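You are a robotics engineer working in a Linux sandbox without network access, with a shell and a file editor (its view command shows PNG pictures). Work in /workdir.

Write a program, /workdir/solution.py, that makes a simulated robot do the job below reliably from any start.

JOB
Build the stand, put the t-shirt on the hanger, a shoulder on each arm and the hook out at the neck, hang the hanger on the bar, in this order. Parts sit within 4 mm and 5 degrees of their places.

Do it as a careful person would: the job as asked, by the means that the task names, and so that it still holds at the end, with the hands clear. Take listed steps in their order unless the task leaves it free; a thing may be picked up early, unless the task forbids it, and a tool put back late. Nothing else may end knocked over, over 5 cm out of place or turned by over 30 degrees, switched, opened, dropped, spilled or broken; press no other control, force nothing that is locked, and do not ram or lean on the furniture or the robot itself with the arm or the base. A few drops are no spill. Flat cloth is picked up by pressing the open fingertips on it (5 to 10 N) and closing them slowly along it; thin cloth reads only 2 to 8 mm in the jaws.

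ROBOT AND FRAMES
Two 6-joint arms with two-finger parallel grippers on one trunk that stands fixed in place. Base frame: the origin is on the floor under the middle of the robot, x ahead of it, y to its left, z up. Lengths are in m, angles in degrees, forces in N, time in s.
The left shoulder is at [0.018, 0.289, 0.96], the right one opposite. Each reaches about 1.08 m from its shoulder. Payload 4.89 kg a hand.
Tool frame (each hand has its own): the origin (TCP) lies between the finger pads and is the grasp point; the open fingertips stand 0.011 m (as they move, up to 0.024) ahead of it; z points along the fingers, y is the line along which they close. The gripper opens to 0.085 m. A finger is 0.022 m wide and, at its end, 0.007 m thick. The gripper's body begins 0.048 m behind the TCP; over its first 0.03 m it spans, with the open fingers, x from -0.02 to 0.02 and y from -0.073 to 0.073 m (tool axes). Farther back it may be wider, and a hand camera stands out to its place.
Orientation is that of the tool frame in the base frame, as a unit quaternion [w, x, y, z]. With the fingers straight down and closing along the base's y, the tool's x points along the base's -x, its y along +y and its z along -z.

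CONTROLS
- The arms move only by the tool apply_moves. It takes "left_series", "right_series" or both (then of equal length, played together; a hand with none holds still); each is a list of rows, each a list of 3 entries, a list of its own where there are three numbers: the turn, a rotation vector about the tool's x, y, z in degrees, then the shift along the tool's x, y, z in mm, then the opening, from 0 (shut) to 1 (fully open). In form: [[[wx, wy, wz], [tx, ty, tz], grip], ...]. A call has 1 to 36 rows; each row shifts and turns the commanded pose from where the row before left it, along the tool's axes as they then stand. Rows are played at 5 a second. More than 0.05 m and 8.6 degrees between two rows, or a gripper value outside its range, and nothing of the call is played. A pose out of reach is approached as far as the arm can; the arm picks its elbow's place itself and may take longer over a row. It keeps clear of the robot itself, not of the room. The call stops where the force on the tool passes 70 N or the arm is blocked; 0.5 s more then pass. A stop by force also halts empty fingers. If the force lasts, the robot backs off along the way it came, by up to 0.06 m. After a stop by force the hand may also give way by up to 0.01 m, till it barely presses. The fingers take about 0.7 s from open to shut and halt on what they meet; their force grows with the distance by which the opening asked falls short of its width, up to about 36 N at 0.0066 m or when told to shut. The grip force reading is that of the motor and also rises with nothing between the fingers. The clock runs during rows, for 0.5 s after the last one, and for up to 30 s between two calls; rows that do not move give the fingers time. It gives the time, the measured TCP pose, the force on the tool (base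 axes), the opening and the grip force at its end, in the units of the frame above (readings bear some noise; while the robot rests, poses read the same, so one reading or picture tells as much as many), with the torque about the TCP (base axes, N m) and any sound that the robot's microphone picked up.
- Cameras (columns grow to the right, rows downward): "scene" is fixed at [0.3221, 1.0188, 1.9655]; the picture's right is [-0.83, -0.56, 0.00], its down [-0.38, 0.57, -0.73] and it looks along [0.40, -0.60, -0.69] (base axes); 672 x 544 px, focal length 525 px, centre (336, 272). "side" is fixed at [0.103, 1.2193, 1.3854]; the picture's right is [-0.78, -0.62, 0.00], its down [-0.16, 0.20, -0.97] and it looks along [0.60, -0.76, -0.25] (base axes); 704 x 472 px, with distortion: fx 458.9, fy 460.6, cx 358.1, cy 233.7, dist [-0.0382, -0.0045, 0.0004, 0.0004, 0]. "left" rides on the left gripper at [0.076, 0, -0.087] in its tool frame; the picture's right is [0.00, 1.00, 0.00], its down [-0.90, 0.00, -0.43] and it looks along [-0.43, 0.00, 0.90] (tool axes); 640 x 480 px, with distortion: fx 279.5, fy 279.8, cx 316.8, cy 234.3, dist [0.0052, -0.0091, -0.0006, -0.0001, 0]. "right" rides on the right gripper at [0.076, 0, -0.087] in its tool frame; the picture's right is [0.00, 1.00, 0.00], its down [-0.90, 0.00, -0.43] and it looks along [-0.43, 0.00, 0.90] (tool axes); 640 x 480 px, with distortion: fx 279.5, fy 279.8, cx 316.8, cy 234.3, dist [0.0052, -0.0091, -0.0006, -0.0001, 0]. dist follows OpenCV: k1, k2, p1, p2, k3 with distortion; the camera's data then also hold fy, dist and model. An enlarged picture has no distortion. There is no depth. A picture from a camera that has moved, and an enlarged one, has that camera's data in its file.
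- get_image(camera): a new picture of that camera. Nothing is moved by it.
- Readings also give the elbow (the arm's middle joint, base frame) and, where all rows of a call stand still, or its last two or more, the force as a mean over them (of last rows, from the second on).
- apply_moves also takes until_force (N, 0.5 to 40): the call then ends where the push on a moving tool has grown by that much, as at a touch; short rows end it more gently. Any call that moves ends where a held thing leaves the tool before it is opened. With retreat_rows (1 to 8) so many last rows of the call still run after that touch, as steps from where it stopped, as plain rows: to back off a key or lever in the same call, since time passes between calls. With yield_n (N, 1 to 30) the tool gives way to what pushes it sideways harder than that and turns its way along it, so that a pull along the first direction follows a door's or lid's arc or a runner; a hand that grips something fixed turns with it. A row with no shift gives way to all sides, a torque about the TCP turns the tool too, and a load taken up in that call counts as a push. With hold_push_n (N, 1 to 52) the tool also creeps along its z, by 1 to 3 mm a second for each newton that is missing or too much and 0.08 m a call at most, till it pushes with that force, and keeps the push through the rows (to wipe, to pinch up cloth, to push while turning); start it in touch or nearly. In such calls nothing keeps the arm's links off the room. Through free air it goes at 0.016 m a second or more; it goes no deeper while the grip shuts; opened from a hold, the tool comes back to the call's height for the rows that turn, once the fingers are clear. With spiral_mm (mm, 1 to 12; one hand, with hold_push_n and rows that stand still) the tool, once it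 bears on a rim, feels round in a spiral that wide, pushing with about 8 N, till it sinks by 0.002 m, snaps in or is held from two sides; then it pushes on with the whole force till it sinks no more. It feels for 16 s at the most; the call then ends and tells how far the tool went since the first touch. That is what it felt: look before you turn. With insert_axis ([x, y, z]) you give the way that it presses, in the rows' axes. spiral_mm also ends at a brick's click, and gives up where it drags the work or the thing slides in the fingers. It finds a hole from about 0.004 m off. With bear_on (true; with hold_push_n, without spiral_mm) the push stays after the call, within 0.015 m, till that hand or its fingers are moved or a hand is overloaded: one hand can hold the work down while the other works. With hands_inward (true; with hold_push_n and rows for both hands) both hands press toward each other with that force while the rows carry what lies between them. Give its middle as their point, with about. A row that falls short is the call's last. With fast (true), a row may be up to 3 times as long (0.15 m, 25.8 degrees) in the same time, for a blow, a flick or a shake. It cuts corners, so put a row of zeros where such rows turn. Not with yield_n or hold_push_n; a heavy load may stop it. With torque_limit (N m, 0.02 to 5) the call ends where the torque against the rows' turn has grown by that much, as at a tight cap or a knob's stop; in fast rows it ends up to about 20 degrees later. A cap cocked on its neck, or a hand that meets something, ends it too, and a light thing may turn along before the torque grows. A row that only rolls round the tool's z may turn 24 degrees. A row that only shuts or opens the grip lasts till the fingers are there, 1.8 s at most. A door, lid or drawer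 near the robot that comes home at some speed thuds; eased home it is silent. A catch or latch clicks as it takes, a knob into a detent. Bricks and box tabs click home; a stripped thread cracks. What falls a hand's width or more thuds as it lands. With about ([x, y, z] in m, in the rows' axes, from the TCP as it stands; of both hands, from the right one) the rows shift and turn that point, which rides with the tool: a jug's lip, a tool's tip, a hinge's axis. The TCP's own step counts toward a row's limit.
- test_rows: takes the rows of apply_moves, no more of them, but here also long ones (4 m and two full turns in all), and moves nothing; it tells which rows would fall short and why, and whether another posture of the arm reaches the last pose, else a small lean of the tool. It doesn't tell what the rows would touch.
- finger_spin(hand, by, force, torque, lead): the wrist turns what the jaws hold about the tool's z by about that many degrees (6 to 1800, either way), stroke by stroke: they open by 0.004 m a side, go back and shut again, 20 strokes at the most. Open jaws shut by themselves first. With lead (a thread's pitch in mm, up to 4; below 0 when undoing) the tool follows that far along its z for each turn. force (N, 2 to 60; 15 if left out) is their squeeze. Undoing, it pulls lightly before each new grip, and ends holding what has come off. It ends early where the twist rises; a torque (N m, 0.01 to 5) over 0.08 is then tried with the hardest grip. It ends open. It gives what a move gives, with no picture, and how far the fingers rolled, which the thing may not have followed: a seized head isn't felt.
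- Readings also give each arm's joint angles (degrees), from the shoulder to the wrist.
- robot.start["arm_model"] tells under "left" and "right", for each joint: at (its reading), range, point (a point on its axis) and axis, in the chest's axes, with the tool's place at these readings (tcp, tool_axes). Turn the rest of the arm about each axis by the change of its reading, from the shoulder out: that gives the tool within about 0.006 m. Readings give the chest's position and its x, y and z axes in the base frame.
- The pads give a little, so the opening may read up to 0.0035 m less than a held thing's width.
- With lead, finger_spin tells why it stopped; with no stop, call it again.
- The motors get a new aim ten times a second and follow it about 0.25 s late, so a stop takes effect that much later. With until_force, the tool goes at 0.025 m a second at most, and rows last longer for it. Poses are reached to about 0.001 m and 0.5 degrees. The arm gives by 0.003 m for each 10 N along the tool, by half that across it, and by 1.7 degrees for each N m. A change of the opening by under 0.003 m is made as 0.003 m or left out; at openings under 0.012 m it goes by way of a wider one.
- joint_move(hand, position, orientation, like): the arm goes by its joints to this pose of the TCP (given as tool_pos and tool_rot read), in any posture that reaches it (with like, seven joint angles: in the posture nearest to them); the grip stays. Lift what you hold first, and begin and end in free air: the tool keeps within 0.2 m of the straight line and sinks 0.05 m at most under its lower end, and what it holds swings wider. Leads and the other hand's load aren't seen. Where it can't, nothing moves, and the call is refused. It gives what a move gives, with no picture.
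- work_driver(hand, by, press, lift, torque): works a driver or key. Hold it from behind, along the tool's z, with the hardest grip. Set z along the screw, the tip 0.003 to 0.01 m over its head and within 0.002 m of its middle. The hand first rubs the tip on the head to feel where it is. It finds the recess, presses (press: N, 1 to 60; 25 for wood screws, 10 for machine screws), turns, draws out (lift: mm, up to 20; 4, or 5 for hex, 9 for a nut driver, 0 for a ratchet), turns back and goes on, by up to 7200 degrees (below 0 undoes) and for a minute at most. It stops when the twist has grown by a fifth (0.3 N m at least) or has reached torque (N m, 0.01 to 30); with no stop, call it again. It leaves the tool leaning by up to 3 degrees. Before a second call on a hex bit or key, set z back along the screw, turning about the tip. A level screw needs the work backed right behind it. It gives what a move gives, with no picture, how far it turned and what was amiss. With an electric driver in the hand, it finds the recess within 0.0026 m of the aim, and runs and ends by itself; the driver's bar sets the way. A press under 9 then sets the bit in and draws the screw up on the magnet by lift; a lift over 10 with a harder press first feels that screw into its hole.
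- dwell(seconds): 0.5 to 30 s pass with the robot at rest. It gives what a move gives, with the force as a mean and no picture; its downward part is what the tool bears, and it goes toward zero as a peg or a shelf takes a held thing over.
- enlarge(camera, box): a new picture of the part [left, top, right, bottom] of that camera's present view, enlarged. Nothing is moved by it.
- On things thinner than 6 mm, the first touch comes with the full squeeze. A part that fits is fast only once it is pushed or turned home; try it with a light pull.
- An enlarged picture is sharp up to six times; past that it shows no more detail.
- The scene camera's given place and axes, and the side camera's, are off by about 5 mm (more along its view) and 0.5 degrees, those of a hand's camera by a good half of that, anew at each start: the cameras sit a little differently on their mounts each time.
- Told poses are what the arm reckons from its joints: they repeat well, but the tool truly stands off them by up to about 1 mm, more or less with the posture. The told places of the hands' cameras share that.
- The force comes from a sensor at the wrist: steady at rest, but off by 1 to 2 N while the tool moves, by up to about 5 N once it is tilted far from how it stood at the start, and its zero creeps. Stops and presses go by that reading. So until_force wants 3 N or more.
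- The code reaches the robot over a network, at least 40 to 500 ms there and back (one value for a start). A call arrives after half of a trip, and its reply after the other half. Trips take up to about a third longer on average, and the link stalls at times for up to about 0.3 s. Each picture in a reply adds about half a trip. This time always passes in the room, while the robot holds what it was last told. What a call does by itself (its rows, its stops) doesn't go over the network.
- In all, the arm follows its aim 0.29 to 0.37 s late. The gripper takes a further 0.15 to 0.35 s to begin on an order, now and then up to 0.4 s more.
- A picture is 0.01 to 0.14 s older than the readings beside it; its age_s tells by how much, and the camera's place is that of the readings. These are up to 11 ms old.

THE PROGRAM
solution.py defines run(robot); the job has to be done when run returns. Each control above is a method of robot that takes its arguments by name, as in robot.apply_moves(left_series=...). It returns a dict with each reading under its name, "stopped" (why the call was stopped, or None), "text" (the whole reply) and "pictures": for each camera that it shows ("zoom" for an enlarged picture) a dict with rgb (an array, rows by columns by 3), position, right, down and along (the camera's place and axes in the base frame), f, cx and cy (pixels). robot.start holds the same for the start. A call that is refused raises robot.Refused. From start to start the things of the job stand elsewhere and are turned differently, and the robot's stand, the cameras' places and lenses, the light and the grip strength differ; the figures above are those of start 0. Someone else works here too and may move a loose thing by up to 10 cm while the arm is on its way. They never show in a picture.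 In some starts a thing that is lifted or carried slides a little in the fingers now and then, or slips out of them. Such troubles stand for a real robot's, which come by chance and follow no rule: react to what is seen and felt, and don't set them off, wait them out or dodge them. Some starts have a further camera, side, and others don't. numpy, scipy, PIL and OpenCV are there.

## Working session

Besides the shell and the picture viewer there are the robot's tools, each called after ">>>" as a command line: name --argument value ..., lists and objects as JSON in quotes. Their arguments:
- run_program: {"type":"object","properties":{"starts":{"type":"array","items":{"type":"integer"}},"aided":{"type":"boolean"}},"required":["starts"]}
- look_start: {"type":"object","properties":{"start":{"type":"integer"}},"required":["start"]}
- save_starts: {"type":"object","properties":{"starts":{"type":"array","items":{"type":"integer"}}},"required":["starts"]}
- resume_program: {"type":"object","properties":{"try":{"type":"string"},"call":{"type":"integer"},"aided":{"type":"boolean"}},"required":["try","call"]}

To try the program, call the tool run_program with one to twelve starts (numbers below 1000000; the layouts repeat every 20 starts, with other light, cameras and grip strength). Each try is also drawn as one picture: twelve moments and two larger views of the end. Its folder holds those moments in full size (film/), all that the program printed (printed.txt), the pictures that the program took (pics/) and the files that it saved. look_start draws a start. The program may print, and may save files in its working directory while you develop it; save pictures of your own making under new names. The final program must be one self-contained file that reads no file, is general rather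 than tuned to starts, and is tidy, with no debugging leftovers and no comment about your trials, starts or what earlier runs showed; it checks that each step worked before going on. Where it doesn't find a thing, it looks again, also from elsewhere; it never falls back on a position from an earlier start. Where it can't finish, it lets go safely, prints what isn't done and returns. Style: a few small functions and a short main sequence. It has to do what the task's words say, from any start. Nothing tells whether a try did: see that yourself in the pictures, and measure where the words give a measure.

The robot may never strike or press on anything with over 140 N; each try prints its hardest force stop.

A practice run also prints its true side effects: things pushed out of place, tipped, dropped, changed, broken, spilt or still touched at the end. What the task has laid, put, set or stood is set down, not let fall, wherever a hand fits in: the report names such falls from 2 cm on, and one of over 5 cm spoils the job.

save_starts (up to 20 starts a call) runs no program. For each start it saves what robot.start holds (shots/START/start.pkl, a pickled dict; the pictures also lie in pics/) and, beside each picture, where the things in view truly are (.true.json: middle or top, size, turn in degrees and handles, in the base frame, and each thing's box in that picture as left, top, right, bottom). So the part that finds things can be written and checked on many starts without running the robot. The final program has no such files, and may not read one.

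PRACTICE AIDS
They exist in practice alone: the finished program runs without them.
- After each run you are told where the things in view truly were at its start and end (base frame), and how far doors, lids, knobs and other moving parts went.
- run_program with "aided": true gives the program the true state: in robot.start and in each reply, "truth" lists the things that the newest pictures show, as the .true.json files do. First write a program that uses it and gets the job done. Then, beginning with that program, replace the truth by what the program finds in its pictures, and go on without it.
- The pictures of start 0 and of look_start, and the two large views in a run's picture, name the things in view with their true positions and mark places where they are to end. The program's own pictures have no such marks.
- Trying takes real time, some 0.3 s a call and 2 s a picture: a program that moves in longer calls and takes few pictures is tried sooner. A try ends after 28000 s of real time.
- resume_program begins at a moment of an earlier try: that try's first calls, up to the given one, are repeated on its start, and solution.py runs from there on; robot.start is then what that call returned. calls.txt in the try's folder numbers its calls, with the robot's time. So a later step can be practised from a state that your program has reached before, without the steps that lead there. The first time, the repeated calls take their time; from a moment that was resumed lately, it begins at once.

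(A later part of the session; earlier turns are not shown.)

```bash
cd /workdir; cat src/e_parts.py src/f_see.py src/g_find.py
```

```text
# ---------------------------------------------------------------- the parts

def rod(a, b, radius):
    """A cylinder; plain numbers stand for heights on the part's own axis."""
    return (a * Z if np.isscalar(a) else np.array(a, float)), (b * Z if np.isscalar(b) else np.array(b, float)), radius


def lying(radius, tilt=90):
    return frame([0, 0, radius], turn(Y, tilt))


# The hanger's wire as (x, z) from the middle of its stem; the hook opens toward x.
HANGER_ARM = [(0, -0.011), (0.048, -0.037), (0.17, -0.087), (0.18, -0.094), (0.183, -0.104), (0.179, -0.115), (0.168, -0.1215)]
HANGER_HOOK = [(0, -0.011), (0, 0.01), (-0.022, 0.042), (-0.0235, 0.054), (-0.018, 0.067), (-0.007, 0.074), (0.005, 0.074),
               (0.016, 0.068), (0.022, 0.056), (0.022, 0.046)]
HANGER_LINES = [[(x, -0.1215) for x in (-0.168, -0.056, 0.056, 0.168)], HANGER_ARM, [(-x, z) for x, z in HANGER_ARM], HANGER_HOOK]

# A part's own frame has its origin in the face that goes on first and z up, as it sits in the stand.
SOLIDS = {
    'tube': [rod(0, 0.335, 0.008)],
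    'joiner': [rod(0, 0.076, 0.0125)],
    'hook': [rod(0, 0.014, 0.0135), rod([0.013, 0, 0.004], [0.047, 0, 0.004], 0.0038),
             rod([0.047, 0, 0.004], [0.06, 0, 0.02], 0.0038)],
    'head': [rod(0, 0.043, 0.0125), rod(0.043, 0.072, 0.004)],
    'bar': [rod([-0.186, 0, 0.008], [0.186, 0, 0.008], 0.008), rod([-0.2, 0, 0], [-0.2, 0, 0.016], 0.0135),
            rod([0.2, 0, 0], [0.2, 0, 0.016], 0.0135)],
    'knob': [rod(0, 0.015, 0.0104), rod(0.015, 0.024, 0.0119), rod(0.024, 0.028, 0.0095), rod(0.028, 0.0312, 0.0052)],
    'hanger': [rod([a[0], 0, a[1]], [b[0], 0, b[1]], 0.0025) for line in HANGER_LINES for a, b in zip(line, line[1:])],
}
# The edges by which a held part's first end is seen.
ENDS = {
    'tube': [rod(0.045, 0, 0.008)],
    'joiner': [rod(0.035, 0, 0.0125)],
    'hook': [rod(0.014, 0, 0.0135), rod(0, 0.014, 0.0135)],
    'head': [rod(0.042, 0, 0.0125), rod(0.0001, 0, 0.0085)],
    'bar': [rod(0.016, 0, 0.0135), rod(0, 0.016, 0.0135)],
    'knob': [rod(0.008, 0, 0.0104), rod(0.0001, 0, 0.004)],
}
RESTS = {
    'tube': [lying(0.008)],
    'bar': [np.eye(4)],
    'joiner': [np.eye(4), lying(0.0125)],
    'hook': [frame([0, 0, 0], turn(Y, 2)), frame([0, 0, 0.0135], turn(X, 90)), frame([0, 0, 0.0135], turn(X, -90)),
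             frame([0, 0, 0.018], turn(Y, -8) @ turn(X, 180))],
    'head': [np.eye(4), lying(0.0125)],
    'knob': [lying(0.0104, 85), np.eye(4)],
}
COLOUR = {'joiner': 'black', 'hook': 'pink', 'head': 'white', 'knob': 'pink'}


def placed(T, points):
    return np.asarray(points) @ T[:3, :3].T + T[:3, 3]


def spokes(axis, count):
    u = unit(np.cross(axis, X if abs(unit(axis)[0]) < 0.9 else Y))
    angles = np.linspace(0, 2 * np.pi, count, endpoint=False)[:, None]
    return np.cos(angles) * u + np.sin(angles) * np.cross(unit(axis), u)


def middle_of(kind, T):
    a, b, _ = SOLIDS[kind][0]
    return placed(T, (a + b) / 2)


class Part:
    """A part with its pose: in the base frame where it lies, in the tool frame while it is held."""

    def __init__(self, kind, pose, score=1.0):
        self.kind, self.pose, self.score = kind, pose, score
        self.middle = middle_of(kind, pose)

    def balls(self):
        return carried(self.pose, np.vstack([chain(a, b, r) for a, b, r in SOLIDS[self.kind]]))


# ---------------------------------------------------------------- reading pictures

WOOD = np.array([1.0, 0.637, 0.44], np.float32)
JOINER_TOP = [rod(0.075, 0.076, 0.0125)]  # seen from above, a joiner's wall mirrors the table


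def balanced(pic):
    """The picture with the light's colour and strength taken out, judged by the table's wood."""
    rgb = cv2.GaussianBlur(pic['rgb'].astype(np.float32), (0, 0), 0.7)
    some = rgb[::4, ::4].reshape(-1, 3)
    some = some[(some[:, 0] > 1.35 * some[:, 1]) & (some[:, 1] > 1.25 * some[:, 2]) & (some[:, 0] > 40)]
    return rgb * WOOD / (np.median(some, 0) if len(some) > 200 else 130 * WOOD)


def colours(rgb):
    r, g, b = np.moveaxis(rgb, -1, 0)
    grey, purple = (g > 0.86 * r) & (b > 0.86 * g), (g < 0.86 * r) & (b > 0.96 * g)
    cloth = purple & (g < 0.68 * r) & (r < 0.95)
    black = (r < 0.42) & ~cloth | (r < 0.6) & grey
    return {'table': (b < 0.96 * g) & (g < 0.86 * r) & ~black, 'black': black, 'grey': grey & (g > 0.4),
            'white': grey & (g > 0.72), 'pink': purple & ~cloth & (r > 0.7), 'cloth': cloth, 'purple': purple,
            'rack': (g > 0.76 * r) & (g < 0.86 * r) & (b < 0.77 * g) & (r > 0.8)}


def sample(image, pixels):
    flat = pixels.reshape(-1, 2).astype(np.float32)
    flat = np.resize(flat, (-(-len(flat) // 1000), 1000, 2))
    values = cv2.remap(image, flat[..., 0], flat[..., 1], cv2.INTER_LINEAR)
    return values.reshape((-1,) + image.shape[2:])[:pixels.size // 2].reshape(pixels.shape[:-1] + image.shape[2:])


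class TopView:
    """Pictures redrawn as a map of a level plane: for each colour, the share of them that show it."""

    def __init__(self, pics, centre, half, pixel):
        self.pixel, self.eye = pixel, pics[0]['position']
        self.corner = np.array(centre) - [half[0], half[1], 0]
        grid = self.point(np.stack(np.meshgrid(np.arange(2 * half[1] / pixel), np.arange(2 * half[0] / pixel)), -1))
        self.seen, sums = 0, {}
        for pic in pics:
            pixels = project(pic, grid)
            clear = sample(pic['clear'], pixels) > 0.99
            self.seen = self.seen + clear
            for name, mask in colours(sample(balanced(pic), pixels)).items():
                sums[name] = sums.get(name, 0) + (mask & clear)
        self.share = {name: (s / np.maximum(self.seen, 1)).astype(np.float32) for name, s in sums.items()}

    def point(self, pixels):
        return self.corner + self.pixel * (np.asarray(pixels)[..., 1:] * X + np.asarray(pixels)[..., :1] * Y)

    def pixels(self, points):
        """Where the first picture's camera sees points on the map."""
        rays_ = points - self.eye
        hits = self.eye + rays_ * (self.corner[2] - self.eye[2]) / rays_[..., 2:]
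        return (hits - self.corner)[..., 1::-1] / self.pixel

    def figure(self, colour, strokes, yaws):
        """For each place, the best match of a flat figure of strokes (from, to, width) and its yaw."""
        reach = int(max(np.linalg.norm(end) for s in strokes for end in s[:2]) / self.pixel + 0.04 / self.pixel)
        best, best_yaw = np.zeros((2,) + self.seen.shape)
        for yaw in yaws:
            inner, gap, outer = np.zeros((3, 2 * reach + 1, 2 * reach + 1), np.float32)
            for a, b, width in strokes:
                ends = np.round((np.array([a, b]) @ turn(Z, yaw)[1::-1, :2].T / self.pixel + reach) * 16).astype(int).tolist()
                for canvas, more in ((inner, 0), (gap, 0.012), (outer, 0.028)):
                    cv2.line(canvas, *ends, 1, max(1, round((width + more) / self.pixel)), shift=4)
            kernel = inner / inner.sum() - (outer - gap) / (outer - gap).sum()
            score = cv2.filter2D(self.share[colour], -1, kernel, borderType=cv2.BORDER_CONSTANT)
            best_yaw[score > best] = yaw
            best = np.maximum(best, score)
        return best, best_yaw

    def peak(self, scores, yaws):
        _, top, _, at = cv2.minMaxLoc(scores)
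        return top, frame(self.point(at), turn(Z, yaws[at[::-1]]))

    def strip(self, colour, T, length, width):
        """A colour's share on a millimetre grid along the x axis of T."""
        grid = np.stack(np.meshgrid(np.arange(-width / 2, width / 2 + 5e-4, 0.001), np.arange(-length / 2, length / 2 + 5e-4, 0.001), 0), -1)
        return sample(self.share[colour], (placed(T, grid[:, :, 0, [1, 0, 2]]) - self.corner)[..., 1::-1] / self.pixel)


def rods(view):
    """The tubes and the bar that a map at the rack's height shows."""
    scores, yaws = view.figure('grey', [((-0.16, 0), (0.16, 0), 0.008)], range(-90, 90, 2))
    places = view.point(np.stack(np.meshgrid(*map(np.arange, scores.shape[::-1])), -1))
    found = []
    while (peak := view.peak(scores, yaws))[0] > 0.72:
        score, T = peak
        local = np.abs((places - T[:3, 3]) @ T[:3, :3])
        scores[(local[..., 0] < 0.3) & (local[..., 1] < 0.025)] = 0
        strip = view.strip('grey', T, 0.6, 0.028)
        runs, _ = ndimage.label(ndimage.uniform_filter1d(strip.sum(1), 7) > 5)
        along = np.flatnonzero(runs == np.bincount(runs[200:400]).argmax())
        slope, side = np.polyfit(along - along.mean(), strip[along] @ np.arange(-14, 15) / (strip[along].sum(1) + 1e-3), 1)
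        T = T @ frame([along.mean() / 1000 - 0.3, side / 1000, 0], turn(Z, np.degrees(slope)))
        if view.strip('rack', T, 0.3, 0.05).mean() < 0.01:
            T[:3, 3] += (T[:3, 3] - view.eye) * (T[2, 3] - TABLE - 0.008) / (view.eye[2] - T[2, 3])
        if 315 < len(along) < 355:
            found.append(Part('tube', T @ frame(-0.1675 * X, turn(Y, 90)), score))
        elif 355 <= len(along) < 440:
            found.append(Part('bar', shifted(T, -0.008 * Z), score))
    return found


def matched(view, blob, corner, solids, T):
    """Shifts a part until its outline has the blob's centre; returns their overlap and the pose."""
    rings = [np.vstack([end + r * spokes(b - a, 14) for end in (a, b)]) for a, b, r in solids]
    middle = (solids[0][0] + solids[0][1]) / 2
    centre = np.array(ndimage.center_of_mass(blob))[::-1]
    T = shifted(T, (view.point(centre + corner) - view.point(view.pixels(placed(T, middle)))) * [1, 1, 0])
    for _ in range(3):
        drawn = np.zeros(blob.shape, np.uint8)
        for ring in rings:
            cv2.fillConvexPoly(drawn, cv2.convexHull(np.round((view.pixels(placed(T, ring)) - corner) * 16).astype(np.int32)), 1, shift=4)
        m = cv2.moments(drawn)
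        if not m['m00']:
            return 0.0, T
        off = (centre - [m['m10'] / m['m00'], m['m01'] / m['m00']]) * view.pixel
        T = shifted(T, np.r_[off[::-1], 0] * (view.eye[2] - placed(T, middle)[2]) / (view.eye[2] - view.corner[2]))
    return (blob & (drawn > 0)).sum() / (blob | (drawn > 0)).sum(), T


def small_parts(view):
    """The small parts that a one-picture map shows."""
    found = []
    for colour in sorted(set(COLOUR.values())):
        grain = np.ones((max(2, round(0.002 / view.pixel)) | 1,) * 2, np.uint8)
        mask = cv2.morphologyEx(view.share[colour], cv2.MORPH_CLOSE, grain) > 0
        labels, _ = ndimage.label(mask)
        for k, box in enumerate(ndimage.find_objects(labels), 1):
            box = tuple(slice(max(s.start - int(0.015 / view.pixel), 0), s.stop + int(0.015 / view.pixel)) for s in box)
            blob = ndimage.binary_fill_holes(labels[box] == k)
            rim = ndimage.binary_dilation(blob, iterations=int(0.005 / view.pixel)) & ~blob
            if not 3e-4 < blob.sum() * view.pixel ** 2 < 4e-3 or view.seen[box][rim].mean() < 0.95 or view.share['table'][box][rim].mean() < 0.4:
                continue

            def attempt(kind, rest, yaw):
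                T = frame(view.point([box[1].start, box[0].start]) * [1, 1, 0] + TABLE * Z, turn(Z, yaw)) @ rest
                shapes = [SOLIDS[kind]] + ([JOINER_TOP] if kind == 'joiner' and rest[2, 2] > 0.9 else [])
                return *max((matched(view, blob, [box[1].start, box[0].start], shape, T) for shape in shapes), key=lambda m: m[0]), kind, rest, yaw

            tries = [attempt(kind, rest, yaw) for kind in COLOUR if COLOUR[kind] == colour for rest in RESTS[kind]
                     for yaw in range(0, 360, 20 if kind == 'hook' or rest[2, 2] < 0.9 else 360)]
            tries = sorted(tries, key=lambda t: -t[0])[:4]
            for step in (7, 3, 1):
                tries = [max([t] + [attempt(*t[2:4], t[4] + s) for s in (-step, step)], key=lambda t: t[0]) for t in tries]
            overlap, T, kind = max(tries, key=lambda t: t[0] + 0.03 * (t[3] is RESTS[t[2]][0]))[:3]
            if overlap > 0.62:
                found.append(Part(kind, T, overlap))
    return found


def outline(eye, T, rims):
    """Points on the edges that cylinders' sides and second ends show to a camera, and the edges' directions there."""
    points, directions = [], []
    for a, b, r in rims:
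        a, b = placed(T, [a, b])
        axis, length = unit(b - a), np.linalg.norm(b - a)
        out = spokes(axis, 36)
        shown = ((out @ (eye - b) > 0) & (length > 0.001) | (axis @ (eye - b) > 0)) & (r > 0.003)
        line = np.linspace(a, b, min(int(length / 0.002), 10))
        side = r * unit(np.cross(axis, eye - a))
        points += [b + r * out[shown], line + side, line - side]
        directions += [np.cross(axis, out[shown]), np.tile(axis, (2 * len(line), 1))]
    return np.vstack(points), np.vstack(directions)


def edge_scores(pic, pixels, along, blur):
    """For rows of outline points, the share that lie on an edge of their own direction."""
    image = cv2.GaussianBlur(np.sqrt(pic['rgb'].astype(np.float32) + 4), (0, 0), blur)
    du, dv = (sample(cv2.Sobel(image, -1, *d) * blur / 8, pixels) for d in ((1, 0), (0, 1)))
    across, askew = (np.linalg.norm(du * a[:, None] + dv * b[:, None], axis=-1) for a, b in ((along[:, 1], -along[:, 0]), along.T))
    edge = np.maximum(across - 1.5 * askew, 0)
    return (edge / (edge + 0.08)).mean(-1)


def lattice(counts, steps):
    return np.stack(np.meshgrid(*(np.arange(-n, n + 1) * s for n, s in zip(counts, steps)), indexing='ij'), -1)


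def edge_fit(pic, T, solids, shifts, turns=(), trust=0.01):
    """Moves a model within +-shifts and +-turns (rotation vectors) till it lies on the picture's edges.

    Returns the share of its outline that found an edge, and the pose."""
    ranges = np.array([np.r_[s, 0, 0, 0] for s in shifts] + [np.r_[0, 0, 0, np.radians(t)] for t in turns])
    points, directions = outline(pic['position'], T, solids)
    along = project(pic, points + 0.001 * directions) - project(pic, points)
    along /= np.linalg.norm(along, axis=1, keepdims=True)

    def seen(tries):
        motions = tries.reshape(-1, len(ranges)) @ ranges
        return project(pic, (points - T[:3, 3]) @ Rotation.from_rotvec(-motions[:, 3:]).as_matrix() + T[:3, 3] + motions[:, None, :3])

    def rate(tries):
        away = (tries[..., :len(shifts)] ** 2).sum(-1)
        return edge_scores(pic, seen(tries), along, max(0.6 * step, 1.5)).reshape(away.shape) - trust * away / (away + 0.1)

    moves = seen(np.eye(len(ranges)) / 10) - project(pic, points)
    spans = 10 * np.abs(moves[..., 0] * along[:, 1] - moves[..., 1] * along[:, 0]).max(1)
    step = next(s for s in np.arange(3, 999, 0.5) if np.prod(2 * (spans // s) + 1) < 9000)
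    tries = lattice(spans // step, step / spans)
    scores = rate(tries)
    peaks = scores == ndimage.maximum_filter(scores, 3)
    best = tries[peaks][np.argsort(-scores[peaks])[:8]]
    while step > 0.4:
        step *= 0.7
        tries = best[:, None] + lattice([1] * len(spans), np.minimum(step / spans, 0.5)).reshape(-1, len(spans))
        scores = rate(tries)
        best = tries[np.arange(len(best)), scores.argmax(1)]
    motion = best[scores.max(1).argmax()] @ ranges
    return scores.max(), frame(T[:3, 3] + motion[:3], Rotation.from_rotvec(motion[3:]).as_matrix() @ T[:3, :3])


# ---------------------------------------------------------------- finding things

SOCKET_TOP, RACK_HEIGHT, HANGER_HEIGHT = 0.782, 0.746, 0.7425
LONG = ('tube', 'bar')
BASE_FIGURE = [((-0.2, 0), (0.2, 0), 0.036), ((-0.2, -0.11), (-0.2, 0.11), 0.036), ((0.2, -0.11), (0.2, 0.11), 0.036)]
PAD_EDGE = np.array([(-10.5, 42.6, -25), (-10.5, 42.6, 9.5), (10.5, 42.6, 9.5), (10.5, 50, 9.5), (10.5, 50, -28), (10.5, 42.6, -28)]) / 1000
OPEN_PADS = [rod(a, b, 0) for line in (PAD_EDGE, PAD_EDGE * [1, -1, 1]) for a, b in zip(line, line[1:])]


def look_at(rig, hand, target, size, views):
    """Goes to the first of the views (arguments of `sighting`) that is reached and unobstructed; takes a picture."""
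    room = Room(rig, hand, gap=None if rig.held[hand] else SPAN)
    blockers = np.vstack([room.arm, room.things])

    def rate(T):
        if slack(q := joints_for(hand, T)) < 0:
            return 0
        eye = placed(T, LENS)
        sight = chain(eye, target + 0.06 * unit(eye - target), 0.003)
        return min(room.ease(T), room.clearances(q)[1:3].min() / 0.05, distances(sight, blockers).min() / 0.01)

    T = choose((sighting(target, *view) for view in views), rate, f'the {hand} camera has no view of {target.round(2)}')
    travel(rig, hand, T, None if rig.held[hand] else 1)
    return zoom_on(rig, hand, target, size)


def from_above(hand, target, distance):
    return [(distance, outward(hand, target) + yaw, lean, 0, off)
            for lean, off in ((0, 5), (12, 5), (25, 10), (38, 10), (50, 15)) for yaw in (0, 30, -30, 60, -60)]


def overview(rig, shift):
    pics = []
    park(rig, 'right')
    for hand in HANDS:
        for y in (0.12, 0.42) * (not rig.held[hand]):
            travel(rig, hand, tool(np.array([0.66, SIDE[hand] * y, 1.1]) + shift), 1)
            pics.append(rig.picture(hand))
        park(rig, hand)
    return pics


def distinct(parts):
    kept = []
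    for part in sorted(parts, key=lambda p: -p.score):
        if all(np.linalg.norm(part.middle - other.middle) > 0.03 for other in kept):
            kept.append(part)
    return kept


def is_eye(part, others):
    """Whether what looks like a joiner is one of the bar's dark eyes."""
    eyes = [placed(other.pose, x * X) for other in others if other.kind == 'bar' for x in (-0.2, 0.2)]
    return part.kind == 'joiner' and any(np.linalg.norm((part.middle - eye)[:2]) < 0.06 for eye in eyes)


def raise_post(rig, hand, top):
    foot = rig.sockets[hand]
    rig.fixed[hand] = chain([*foot[:2], TABLE], [*foot[:2], top], 0.016 + 0.02 * (top - SOCKET_TOP))


def note_base(rig, view):
    score, T = view.peak(*view.figure('white', BASE_FIGURE, range(20, 162, 2)))
    if score < 0.45:
        raise Failed('the base is not in sight')
    rig.fixed['base'] = carried(T, np.vstack([chain([*a, -0.012], [*b, -0.012], 0.017) for a, b, _ in BASE_FIGURE]))
    for hand in HANDS:
        socket = placed(T, [0.2 * SIDE[hand], 0, SOCKET_TOP - T[2, 3]])
        if hand not in rig.sockets or np.linalg.norm(socket - rig.sockets[hand]) > 0.015:
            rig.sockets[hand] = socket
        raise_post(rig, hand, rig.fixed[hand][-1, 2] if hand in rig.fixed else SOCKET_TOP)


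def note_hanger(rig, view):
    strokes = [((a[0], -a[2] - 0.03), (b[0], -b[2] - 0.03), 0.004) for a, b, _ in SOLIDS['hanger']]
    score, T = view.peak(*view.figure('pink', strokes, range(0, 360, 3)))
    if score > 0.12:
        rig.loose.append(Part('hanger', T @ frame(-0.03 * Y, turn(X, 90)), score))


def survey(rig, attempt=0):
    """Looks over the table, from elsewhere at each attempt, and notes what lies where."""
    pics = overview(rig, ([0, 0, 0], [-0.08, -0.1, 0.03], [0.02, 0.1, -0.03])[attempt % 3])
    view = TopView(pics, [0.8, 0, 0.732], (0.45, 0.9), 0.003)
    note_base(rig, view)
    heap = view.point(9 * np.argwhere(ndimage.minimum_filter(view.share['cloth'], 21)[::9, ::9] > 0.6)[:, ::-1])
    rig.fixed['shirt'] = np.column_stack([heap, np.full(len(heap), 0.04)])
    small = [part for pic in pics for part in small_parts(TopView([pic], [*pic['position'][:2], 0.735] + 0.1 * X, (0.3, 0.36), 0.0012))]
    long = [part for pic in pics for part in rods(TopView([pic], [*pic['position'][:2], RACK_HEIGHT] + 0.2 * X, (0.45, 0.45), 0.003))]
    rig.loose = distinct(long + [part for part in small if not is_eye(part, long)])
    note_hanger(rig, TopView(pics, [0.9, 0, HANGER_HEIGHT], (0.4, 0.9), 0.003))
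    behind = max([rig.sockets['right'][0] + 0.13] + [part.balls()[:, 0].max() for part in long])
    rig.fixed['sheet'] = np.vstack([chain([behind + x, -0.8, z], [behind + x, 0, z], 0.06, 17) for x, z in ((0.085, 0.77), (0.13, 0.86), (0.18, 0.95))])


def parts_round(rig, pic, spot, reach):
    found = []
    for part in small_parts(TopView([pic], [*spot[:2], 0.735], (reach, reach), reach / 200)):
        if part.kind == 'joiner' and part.pose[2, 2] > 0.9:
            score, pose = edge_fit(pic, part.pose, [rod(0.06, 0.076, 0.0125)], [0.012 * X, 0.012 * Y])
            part = Part('joiner', pose, score - 0.06)
        if part.score > 0.66 and not is_eye(part, rig.loose):
            found.append(part)
    return found


def inspect(rig, hand, part):
    """Looks at a loose part from close by and notes what lies there now; returns the parts of its kind."""
    spot = part.middle
    if part.kind in LONG:
        yaw = wrap(yaw_of(part.pose[:3, 2 if part.kind == 'tube' else 0]), 180)
        views = [(0.36, yaw, lean, roll, 12) for lean in (0, 10, 20, 30) for roll in (90, -90)]
        found = rods(TopView([look_at(rig, hand, spot, 0.9, views)], [*spot[:2], RACK_HEIGHT], (0.33, 0.33), 0.002))
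    else:
        found = parts_round(rig, look_at(rig, hand, spot, 0.18, from_above(hand, spot, 0.22)), spot, 0.1)
        if all(p.kind != part.kind for p in found):
            found = parts_round(rig, rig.picture(hand), spot, 0.18)
    rig.loose = found + [p for p in rig.loose if p is not part and
                         all(np.linalg.norm(p.middle - q.middle) > (0.09 if p.kind in LONG and q.kind in LONG else 0.04) for q in found)]
    return [p for p in found if p.kind == part.kind]


def calibrate(rig, hand):
    """Finds how the hand's camera sits on its mount, from where it sees the open fingertips."""
    rig.jaws(hand, 1, 1)
    T = rig.pose(hand)
    _, seen = edge_fit(zoom_on(rig, hand, T[:3, 3], 0.16), T, OPEN_PADS, 0.011 * T[:3, :3].T, trust=0)
    rig.mounts[hand] += (T - seen)[:3, 3] @ T[:3, :3]


def crossing(pics, points):
    """The point nearest to the lines of sight from each picture's camera through its point."""
    across = [np.eye(3) - np.outer(d, d) for d in (unit(p - pic['position']) for pic, p in zip(pics, points))]
    return np.linalg.solve(sum(across), sum(a @ p for a, p in zip(across, points)))


def locate(pics, T, solids, play, name):
    """Fits a round thing, within +-play of T, in each picture by itself; returns the pose on which they agree."""
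    sights = [unit(T[:3, 3] - pic['position']) for pic in pics]
    rough = [edge_fit(pic, T, solids, np.diag(play), [5 * sight], 0.12)[1] for pic, sight in zip(pics, sights)]
    if len(pics) == 1:
        score, found = edge_fit(pics[0], rough[0], solids, [*0.002 * spokes(sights[0], 4)[:2], 0.006 * sights[0]], [2 * sights[0]])
    else:
        T = frame(crossing(pics, [P[:3, 3] for P in rough]), T[:3, :3])
        scores, fine = zip(*(edge_fit(pic, T, solids, 0.004 * spokes(sight, 4)[:2], [5 * sight]) for pic, sight in zip(pics, sights)))
        foot, top = (crossing(pics, [placed(P, height * Z) for P in fine]) for height in (0, 0.05))
        score, found = min(scores), frame(foot, Rotation.align_vectors([top - foot], [T[:3, 2]])[0].as_matrix() @ T[:3, :3])
    if score < 0.42:
        raise Failed(f'the {name} is not seen where it should be')
    return found
```

```bash
cd /workdir; cat src/h_hold.py src/i_stand.py
```

```text
# ---------------------------------------------------------------- picking, passing and setting down

WIDTH = {'tube': 0.016, 'joiner': 0.025, 'hook': 0.027, 'head': 0.025, 'bar': 0.016, 'knob': 0.025, 'hanger': 0.005}
ROUND = ('tube', 'joiner', 'head', 'knob')
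MEETING_PLACE = np.array([0.66, 0, 1.12])


def grip(point, yaw, lean, roll=0, short=0.004):
    """A tool pose in a part's frame, with the pads' middle a little short of a point."""
    G = tool(point, yaw, lean, roll)
    return shifted(G, -short * G[:3, 2])


def side_grips(kind, hand):
    """Grips from the side, as they are needed high on a post."""
    if kind == 'tube':
        return [grip(s * Z, 0, lean, roll) for lean, roll in ((60, 0), (75, 0), (90, 0), (75, 180), (90, 180))
                for s in (0.125, 0.145, 0.11, 0.165, 0.185, 0.205, 0.225)]
    if kind == 'hook':
        return [grip([0.033, 0, 0.004], -SIDE[hand] * yaw, 90, -90 * SIDE[hand]) for yaw in (90, 100, 80)]
    if kind == 'bar':
        return [grip([0.16, 0, 0.008], yaw, 90, 90) for yaw in (-100, -110, -120)]
    return [grip({'joiner': 0.055, 'head': 0.015, 'knob': 0.016}[kind] * Z, 0, lean) for lean in (90, 105, 75)]


def top_grips(kind):
    if kind == 'hook':
        return [grip([x, 0, 0.008], yaw, lean) for x in (0, 0.032) for yaw, lean in ((0, 20), (180, -20), (0, 0), (180, 0), (0, 35))]
    if kind == 'bar':
        return [grip([x, 0, 0.008], yaw, lean) for x in (0, 0.04, -0.04) for lean in (0, 20) for yaw in (0, 180)]
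    return [grip({'joiner': 0.057, 'head': 0.045, 'knob': 0.02}[kind] * Z, 0, lean)
            for lean in {'tube': (), 'joiner': (40, 50), 'head': (15, 30), 'knob': (45,)}[kind]]


def likenesses(part, hand):
    """The poses in which a part looks the same."""
    poses = [part.pose]
    if part.kind in ('tube', 'joiner'):
        poses.append(part.pose @ frame(SOLIDS[part.kind][0][1], turn(Y, 180) @ turn(Z, 180)))
    if part.kind == 'bar':
        poses.append(part.pose @ frame(0 * Z, turn(Z, 180)))
    if part.kind in ROUND and abs(part.pose[2, 2]) > 0.9:
        foot = min(poses, key=lambda T: T[2, 3])[:3, 3]
        poses = [frame(foot, turn(Z, outward(hand, foot) + yaw)) for yaw in (0, 15, -15, 30, -30, 50, -50, 70, -70, 90, -90)]
    return poses


def above_table(T):
    """A tool pose drawn back along the fingers till their tips clear the table."""
    lack = TABLE + 0.0005 - (T[2, 3] + 0.024 * T[2, 2] - 0.011 * abs(T[2, 0]) - 0.022 * abs(T[2, 1]))
    return shifted(T, max(lack, 0) * T[:3, 2] / T[2, 2])


def opening_for(kind):
    return (WIDTH[kind] + (0.014 if kind in LONG else 0.022)) / SPAN


def holds(rig, hand):
    """Whether the part is still in the hand; forgets it if not."""
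    if rig.held[hand] and rig.gap(hand) < 0.003:
        rig.held[hand] = None
    return bool(rig.held[hand])


def held_pose(rig, hand):
    return rig.pose(hand) @ rig.held[hand].pose


def let_go(rig, hand, away=None):
    rig.jaws(hand, min(1, (rig.gap(hand) + 0.02) / SPAN), 2)
    rig.held[hand] = None
    if away is not None:
        rig.go(hand, shifted(rig.pose(hand), away), step=0.025)


def close_on(rig, hand, kind, T):
    """Shuts the jaws on a part that stands at T."""
    if not 0.003 < rig.jaws(hand, 0, 1) < WIDTH[kind] + 0.004:
        let_go(rig, hand, -0.07 * rig.pose(hand)[:3, 2])
        raise Failed(f'the {hand} hand missed the {kind}')
    if kind in ROUND:
        T = T @ frame(0 * Z, turn(Z, yaw_of(rig.pose(hand)[:3, 2] @ T[:3, :3])))
    rig.held[hand] = Part(kind, np.linalg.inv(rig.pose(hand)) @ T)


def pickups(rig, part, hand):
    """(ease, part pose, grip) of the ways in which a hand can take a part where it lies."""
    room = Room(rig, hand, gap=opening_for(part.kind) * SPAN, beside=NOTHING, without=[part, 'shirt'])
    for G, P in product(side_grips(part.kind, hand) + top_grips(part.kind), likenesses(part, hand)):
        T = P @ G
        if T[2, 2] < -0.6 and abs(T[2, 1]) < 0.1:
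            T = above_table(T)
            if (ease := room.ease(T, shifted(T, 0.08 * Z))) > 0:
                yield ease, P, np.linalg.inv(P) @ T


def pick(rig, hand, part, P, G):
    T = P @ G
    above = shifted(T, 0.08 * (Z - T[2, 1] * T[:3, 1]))
    travel(rig, hand, above, opening_for(part.kind))
    if rig.go(hand, T, step=0.005, options=dict(until_force=6)) and rig.pose(hand)[2, 3] > T[2, 3] + 0.004:
        rig.go(hand, above)
        raise Failed(f'something is in the way to the {part.kind}')
    close_on(rig, hand, part.kind, P)
    rig.loose.remove(part)
    if rig.go(hand, shifted(T, 0.09 * Z), step=0.02) or not holds(rig, hand):
        raise Failed(f'the {part.kind} slipped')


def meetings(rig, giver, kind, G, wanted):
    """(ease, giver's pose, taker's pose) of the ways to pass a part held by grip G to one of the wanted grips."""
    taker = OTHER[giver]
    for G2, b, a in product(wanted, (35, 20, 50, 0), (35, 50, 20, 65) if kind in ROUND else (None,)):
        if kind == 'tube' and abs(G2[2, 3] - G[2, 3]) < 0.05:
            continue
        spin = -SIDE[taker] * b - yaw_of(G2[:3, 2])
        place = MEETING_PLACE - G2[2, 3] * Z
        giving = frame(place, turn(Z, spin if a is None else -SIDE[giver] * a)) @ G
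        taking = frame(place, turn(Z, spin)) @ G2
        if slack(q := joints_for(giver, giving)) > 8:
            room = Room(rig, taker, gap=0.04, beside=arm_balls(giver, q, WIDTH[kind], NOTHING))
            if (ease := room.ease(taking, shifted(taking, -0.07 * taking[:3, 2]))) > 0:
                yield ease, giving, taking


def take_over(rig, taker, T):
    """The taker grips, at the pose T, the part that the other hand holds."""
    part = rig.held[OTHER[taker]]
    travel(rig, taker, shifted(T, -0.07 * T[:3, 2]), 0.45)
    if not holds(rig, OTHER[taker]) or rig.go(taker, T, step=0.005, options=dict(until_force=8)):
        rig.go(taker, shifted(T, -0.07 * T[:3, 2]))
        raise Failed(f'the {part.kind} is not where the {taker} hand reached for it')
    close_on(rig, taker, part.kind, rig.pose(OTHER[taker]) @ part.pose)


def hand_over(rig, giver, giving, taking):
    park(rig, OTHER[giver])
    travel(rig, giver, giving)
    take_over(rig, OTHER[giver], taking)
    let_go(rig, giver, -0.08 * giving[:3, 2])
    park(rig, giver)


def set_down(rig, hand):
    """Puts the held part on a free spot of the table that both hands reach."""
    kind, G = rig.held[hand].kind, np.linalg.inv(rig.held[hand].pose)
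    park(rig, OTHER[hand])
    room = Room(rig, hand, gap=0.05, load=NOTHING)
    ahead = (rig.sockets['left'][0] + rig.sockets['right'][0]) / 2

    def rate(P):
        balls = Part(kind, P).balls()
        free = min(distances(balls, room.things).min() / 0.06, (balls[:, 0].min() - ahead + 0.3) / 0.02)
        return min(free, room.ease(above_table(P @ G), shifted(P @ G, 0.08 * Z))) if free > 0 else 0

    spots = product(RESTS[kind], (0, 0.06, -0.06, 0.12, -0.12, 0.2, -0.2), (0.22, 0.17, 0.26), (0, 30, -30, 60, -60, 90, -90, 135, -135, 180))
    poses = (frame([ahead - back, y, TABLE], turn(Z, outward(hand, [ahead - back, y, 0]) + yaw)) @ rest for rest, y, back, yaw in spots)
    P = choose((shifted(P, (P[:3, 3] - middle_of(kind, P)) * [1, 1, 0]) for P in poses if (P @ G)[2, 2] < -0.5), rate, f'no room to set the {kind} down')
    travel(rig, hand, shifted(P @ G, 0.08 * Z))
    rig.go(hand, shifted(P @ G, 0.02 * Z), step=0.02)
    rig.go(hand, shifted(P @ G, -0.01 * Z), step=0.002, options=dict(until_force=4))
    let_go(rig, hand, 0.09 * Z)
    rig.loose.append(Part(kind, P))


# ---------------------------------------------------------------- building the stand

class Joint:
    """Where a part goes on a post: the heights of the mouth that it enters and of its seat, and the mouth's shape."""

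    def __init__(self, kind, mouth, seat, shape):
        self.kind, self.mouth, self.seat, self.shape = kind, mouth, seat, shape


TUBE_END = [rod(-0.04, 0, 0.008)]
JOINTS = [Joint('tube', SOCKET_TOP, 0.732, [rod(0, 0.0001, 0.00845), rod(-0.03, 0, 0.0143)]),
          Joint('joiner', 1.067, 1.032, TUBE_END),
          Joint('tube', 1.108, 1.073, [rod(0, 0.0001, 0.00845), rod(-0.04, 0, 0.0125)]),
          Joint('hook', 1.408, 1.108, TUBE_END),
          Joint('head', 1.408, 1.372, TUBE_END)]
BAR_JOINT = Joint('bar', 1.444, 1.415, [rod(-0.029, 0, 0.004), rod(-0.05, -0.029, 0.0125)])
KNOB_JOINT = Joint('knob', 1.444, 1.431, [rod(-0.013, 0, 0.004), rod(-0.029, -0.013, 0.0135), rod(-0.013, -0.029, 0.0135)])
HOVER, BAR_HEIGHT = 0.035, 1.423
BAR_GIVE = 0.008  # how far the bar's far eye gives in the grip for each N m
PECKS = [0 * X] + [0.002 * heading(a) for a in (0, 180, 60, 240, 120, 300)]


def on_post(rig, hand, height):
    return np.r_[rig.sockets[hand][:2], height]


def seatings(rig, hand, joint, G):
    """(ease, pose at the mouth) of the ways in which a hand can seat a part that it holds by grip G."""
    room = Room(rig, hand, gap=0.045, load=NOTHING, beside=NOTHING, without=[hand, 'bar'])
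    mouth = on_post(rig, hand, joint.mouth)
    if joint.kind in ROUND:
        yaws = [outward(hand, mouth) - SIDE[hand] * yaw for yaw in (0, -12, 12, -25, 25, -40, 40)]
    else:
        yaws = [yaw_of(rig.sockets[hand] - rig.sockets[OTHER[hand]])]
    for yaw in yaws:
        P = frame(mouth - (0.2 * heading(yaw) if joint is BAR_JOINT else 0), turn(Z, yaw))
        if (ease := room.ease(shifted(P @ G, 0.025 * Z), shifted(P @ G, (joint.seat - joint.mouth) * Z))) > 0:
            yield ease, P


def easiest(ways):
    """The first of (ease, ...) tuples with room to spare, else the easiest; (0,) if there is none."""
    return choose(iter_chain(ways, [(0.0,)]), lambda way: way[0] + 1e-9, '')


def passing(rig, giver, joint, G):
    taker = OTHER[giver]
    wanted = (G2 for G2 in side_grips(joint.kind, taker) if easiest(seatings(rig, taker, joint, G2))[0] > 0.3)
    return easiest(meetings(rig, giver, joint.kind, G, wanted))


def plans(rig, joint, server):
    """(ease, hand, part, part pose, grip) of the ways to get a part into the server's hand."""
    for hand in (server, OTHER[server]):
        onward = {}
        for part in sorted((p for p in rig.loose if p.kind == joint.kind), key=lambda p: -p.middle[1] * (1 if p.kind == 'tube' else SIDE[hand])):
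            for ease, P, G in pickups(rig, part, hand):
                key = G.round(3).tobytes()
                if key not in onward:
                    onward[key] = (easiest(seatings(rig, hand, joint, G)) if hand == server else passing(rig, hand, joint, G))[0]
                yield min(ease, onward[key] + 0.01 * ease), hand, part, P, G


def fetch(rig, joint, server):
    """Picks up a part for the joint, after a fresh look at it; returns the hand that has it."""
    seen, last = [], []
    for attempt in range(9):
        ease, *plan = easiest(plans(rig, joint, server))
        unseen = [part for part in rig.loose if part.kind == joint.kind and part not in seen]
        if not ease and not unseen:
            survey(rig, attempt)
            continue
        hand, part = plan[:2] if ease else (HANDS[int(unseen[0].middle[1] < 0)], unseen[0])
        park(rig, OTHER[hand])
        if ease and part in last and np.linalg.norm(part.middle - looked) < 0.025:
            pick(rig, *plan)
            return hand
        looked, last = part.middle, inspect(rig, hand, part)
        seen += last
    raise Failed(f'no {joint.kind} is to be had')


def bring(rig, joint, server):
    """Gets a part into the server's hand, held so that it can be seated; returns its pose at the mouth."""
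    for _ in range(5):
        hand = next((h for h in HANDS if holds(rig, h)), None) or fetch(rig, joint, server)
        G = np.linalg.inv(rig.held[hand].pose)
        ease, *poses = easiest(seatings(rig, hand, joint, G))
        if hand == server and ease:
            return poses[0]
        ease, *poses = passing(rig, hand, joint, G) if hand != server else (0,)
        if ease:
            hand_over(rig, hand, *poses)
        else:
            set_down(rig, hand)
    raise Failed(f'the {server} hand gets no good hold of the {joint.kind}')


def views_of(rig, hand, point, count):
    """Pictures of a point from different sides: by this hand's camera if it shows the point, and by the other hand's."""
    other, own = OTHER[hand], camera_at(rig, hand, rig.pose(hand))
    pics = [zoom_on(rig, hand, point, 0.15)] if in_view(own, point - 0.025 * Z) and in_view(own, point + 0.025 * Z) else []

    def likeness(way):
        return max([0.62] + [tool(point, *way)[:3, 2] @ unit(point - pic['position']) for pic in pics])

    while len(pics) < count:
        ways = sorted(product(np.array([60, 70, 50, 40, 30, 20, 10]) * SIDE[hand], (102, 80, 65, 52)), key=likeness)
        views = [(distance, *way, SIDE[other] * roll, off)
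                 for way in ways if likeness(way) < 0.9 for distance, roll, off in product((0.3, 0.4), (0, 45, 90), (25, 12))]
        pics.append(look_at(rig, other, point, 0.17, views))
    return pics


def compare(rig, hand, post, joint, end, views=2):
    """The poses of a post's mouth and of the held part's end above it. Both come from the same pictures, whose errors cancel."""
    mouth, lean = on_post(rig, post, joint.mouth), 0.015 + 0.045 * (joint.mouth - SOCKET_TOP)
    pics = views_of(rig, hand, (mouth + end[:3, 3]) / 2, views)
    return (locate(pics, frame(mouth), joint.shape, [lean, lean, 0.004], f'top of the {post} post')[:3, 3],
            locate(pics, end, ENDS[joint.kind], [0.03 if joint is BAR_JOINT else 0.014, 0.014, 0.012], joint.kind))


def forward(T):
    return heading(yaw_of(T[:3, 2]))


@contextmanager
def hovering(rig, hand, P):
    """Brings the held part from the front to just above the pose P, and draws the hand back afterwards."""
    T = shifted(P, HOVER * Z) @ np.linalg.inv(rig.held[hand].pose)
    park(rig, OTHER[hand])
    travel(rig, hand, shifted(T, -0.07 * forward(T)))
    try:
        if not holds(rig, hand) or rig.go(hand, T, step=0.02):
            raise Failed('the part slipped')
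        yield
    finally:
        rig.go(hand, shifted(rig.pose(hand), -0.07 * forward(T)), step=0.025)


def feel_in(place, depth=0.01, force=4):
    """Pecks round a mouth till the part goes in. `place` moves it by an offset from there and returns its height."""
    for spot in PECKS:
        place(spot + 0.004 * Z, step=0.01)
        if place(spot - depth * Z, step=0.0012, options=dict(until_force=force)) < -0.62 * depth:
            return spot
        place(spot + 0.004 * Z, step=0.01)
    place(HOVER * Z, step=0.01)
    raise Failed('the part does not go in')


def placer(rig, hand, P):
    G = np.linalg.inv(rig.held[hand].pose)

    def place(offset, **how):
        rig.go(hand, shifted(P, offset) @ G, **how)
        return (rig.pose(hand) @ np.linalg.inv(G))[2, 3] - P[2, 3]

    return place


def slide_home(rig, hand, place, way):
    """Lowers a part along `way` till it bears on its seat, and opens the jaws."""
    for force in (6, 14):
        place(way + 0.006 * Z, step=0.004, options=dict(until_force=force))
        above = place(way - 0.012 * Z, step=0.0012, options=dict(until_force=force)) - way[2]
        if above < 0.005 or not holds(rig, hand):
            break
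    if holds(rig, hand) and not -0.01 < above < 0.02:
        place(HOVER * Z, step=0.01)
        raise Failed(f'the {rig.held[hand].kind} finds no seat')
    let_go(rig, hand)


def press_on(rig, hand, goal):
    """Presses toward a pose, harder each time; tells whether something snapped home."""
    for force in (32, 18):
        rig.go(hand, goal, step=0.001, options=dict(until_force=force))
        if 'snap' in rig.now['text']:
            return True
    return False


def press_from_above(rig, hand, top):
    """Presses on a knob with the side of the shut fingers."""
    T = tool(top + 0.011 * Z, yaw_of(rig.pose(hand)[:3, 2]), 90)
    rig.go(hand, shifted(T, 0.015 * Z - 0.07 * T[:3, 2]), rest=2, grips={hand: 0})
    rig.go(hand, shifted(T, 0.015 * Z))
    done = press_on(rig, hand, shifted(T, -0.016 * Z))
    rig.go(hand, [shifted(T, 0.02 * Z), shifted(T, 0.02 * Z - 0.07 * T[:3, 2])], step=0.02)
    return done


def enter(rig, hand, joint, P):
    """Lines the hovering part up with its mouth and starts it there; returns its pose at the mouth."""
    for _ in range(3):
        mouth, end = compare(rig, hand, hand, joint, held_pose(rig, hand))
        rig.held[hand] = Part(joint.kind, np.linalg.inv(rig.pose(hand)) @ end)
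        P = frame(mouth, P[:3, :3])
        placer(rig, hand, P)(HOVER * Z, step=0.02)
        if np.linalg.norm((mouth - end[:3, 3])[:2]) < 0.007:
            park(rig, OTHER[hand])
            return shifted(P, feel_in(placer(rig, hand, P), 0.006 if joint is KNOB_JOINT else 0.01, 9 if joint.mouth == SOCKET_TOP else 4))
    raise Failed(f'the {joint.kind} does not line up')


def aim_hook(rig, hand, P):
    """Looks at the hook between the open jaws and turns it on the post till it points as P does."""
    for _ in range(3):
        rig.jaws(hand, 0.6, 2)
        pic = zoom_on(rig, hand, placed(P, 0.025 * X), 0.12)
        score, seen = edge_fit(pic, P @ frame(0 * X, turn(Y, 5)), SOLIDS['hook'] + ENDS['hook'][:1], 0.004 * np.eye(3), [15 * Z])
        off = wrap(yaw_of(P[:3, 0]) - yaw_of(seen[:3, 0]))
        if score < 0.45 or abs(off) < 2:
            break
        rig.jaws(hand, 0, 1)
        rig.go(hand, frame(seen[:3, 3], turn(Z, off)) @ frame(-seen[:3, 3]) @ rig.pose(hand), swing=2)
    rig.jaws(hand, 0.4, 2)


def mount(rig, hand, joint):
    """Puts one part on a post."""
    P = bring(rig, joint, hand)
    with hovering(rig, hand, P):
        P = enter(rig, hand, joint, P)
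        if joint.mouth == SOCKET_TOP:
            rig.sockets[hand] = np.r_[P[:2, 3], SOCKET_TOP]
        way = on_post(rig, hand, P[2, 3] + joint.seat - joint.mouth) - P[:3, 3]
        slide_home(rig, hand, placer(rig, hand, P), way)
        if joint.kind == 'hook':
            aim_hook(rig, hand, shifted(P, way))
            rig.fixed[hand, 'hook'] = Part('hook', shifted(P, way)).balls()
    raise_post(rig, hand, max(rig.fixed[hand][-1, 2], joint.seat + max(b[2] for _, b, _ in SOLIDS[joint.kind])))


def mount_knob(rig, hand):
    P = bring(rig, KNOB_JOINT, hand)
    with hovering(rig, hand, P):
        upright = (P - enter(rig, hand, KNOB_JOINT, P))[:3, 3] * [1, 1, 0]
        if np.linalg.norm(upright) > 0.004:
            rig.go(hand, shifted(rig.pose(hand), upright), step=0.003, options=dict(until_force=5))
        done = press_on(rig, hand, shifted(rig.pose(hand), -0.02 * Z))
        let_go(rig, hand)
    if not done and not press_from_above(rig, hand, P[:3, 3] + 0.018 * Z):
        print(f'the {hand} knob did not click')
    raise_post(rig, hand, KNOB_JOINT.seat + 0.031)


def bar_between(left, right, up=Z):
    """The pose of the bar whose eyes are in line with two points, with the left eye's foot on the first."""
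    along = unit(left - right)
    across = unit(np.cross(up, along))
    return frame(left - 0.2 * along, np.column_stack([along, across, np.cross(along, across)]))


def measure_bar(rig):
    """Finds where along it the left hand holds the bar, and how its eyes are rolled."""
    travel(rig, 'left', frame(MEETING_PLACE + 0.15 * Z, turn(Z, 90)) @ np.linalg.inv(rig.held['left'].pose))
    eye = held_pose(rig, 'left') @ frame(0.2 * X)
    pic = zoom_on(rig, 'left', placed(eye, 0.008 * Z), 0.11)
    for play in (0.025, 0.002):
        _, eye = edge_fit(pic, eye, ENDS['bar'], np.diag([play, 0.005, 0.002]) @ eye[:3, :3].T, [14 * eye[:3, 0]])
    rig.held['left'] = Part('bar', np.linalg.inv(rig.pose('left')) @ eye @ frame(-0.2 * X))


def far_eye_placer(rig, near, far):
    """As `placer`, for the bar's right eye over the pin `far`, while its left eye rides on the other pin at `near`."""
    G, free = np.linalg.inv(rig.held['left'].pose), rig.torque('left')

    def place(offset, **how):
        left, right = near + min(offset[2] + 0.01, 0) * Z, far + offset
        rig.go('left', bar_between(right + 0.4 * unit(left - right), right) @ G, swing=0.3, **how)
        borne = (free - rig.torque('left')) @ unit(np.cross(left - right, Z))
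        return placed(rig.pose('left') @ np.linalg.inv(G), -0.2 * X)[2] - far[2] + max(borne, 0) * BAR_GIVE

    return place


def mount_bar(rig):
    """Puts the bar's left eye on its pin, then the right one, and lowers the bar."""
    P = bring(rig, BAR_JOINT, 'left')
    measure_bar(rig)
    with hovering(rig, 'left', P @ frame(0.004 * Z, turn(Y, 1.2))):
        bar = held_pose(rig, 'left')
        near, left = compare(rig, 'left', 'left', BAR_JOINT, bar @ frame(0.2 * X), 1)
        far, right = compare(rig, 'left', 'right', BAR_JOINT, bar @ frame(-0.2 * X))
        bar = bar_between(left[:3, 3], right[:3, 3], bar[:3, 2] + right[:3, 2])
        far += placed(bar, -0.2 * X) - right[:3, 3]
        rig.held['left'] = Part('bar', np.linalg.inv(rig.pose('left')) @ bar)
        place = placer(rig, 'left', bar_between(near, far + 0.016 * Z))
        place(HOVER * Z, step=0.02, swing=1.5)
        near = near + feel_in(place) - 0.01 * Z
        try:
            lower = far_eye_placer(rig, near, far)
            slide_home(rig, 'left', lower, feel_in(lower, 0.007) + (BAR_JOINT.seat - BAR_JOINT.mouth) * Z)
        except Failed:
            place(HOVER * Z, step=0.01, swing=1.5)
            raise
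    rig.fixed['bar'] = chain(*(on_post(rig, h, BAR_HEIGHT) for h in HANDS), 0.02)


def persist(rig, step, *args):
    """Tries a step up to five times; after a failure it looks over the table anew, unless the part is still in hand."""
    for attempt in range(5):
        try:
            in_hand = [hand for hand in HANDS if holds(rig, hand)]
            if attempt and (not in_hand or attempt == 2):
                survey(rig, attempt)
            return step(rig, *args)
        except Failed as trouble:
            print(f'{trouble}; trying again')
            last = trouble
    raise last


def build_stand(rig):
    for hand in HANDS:
        calibrate(rig, hand)
    survey(rig)
    for joint, hand in product(JOINTS, HANDS):
        persist(rig, mount, hand, joint)
    persist(rig, mount_bar)
    for hand in HANDS:
        persist(rig, mount_knob, hand)
```

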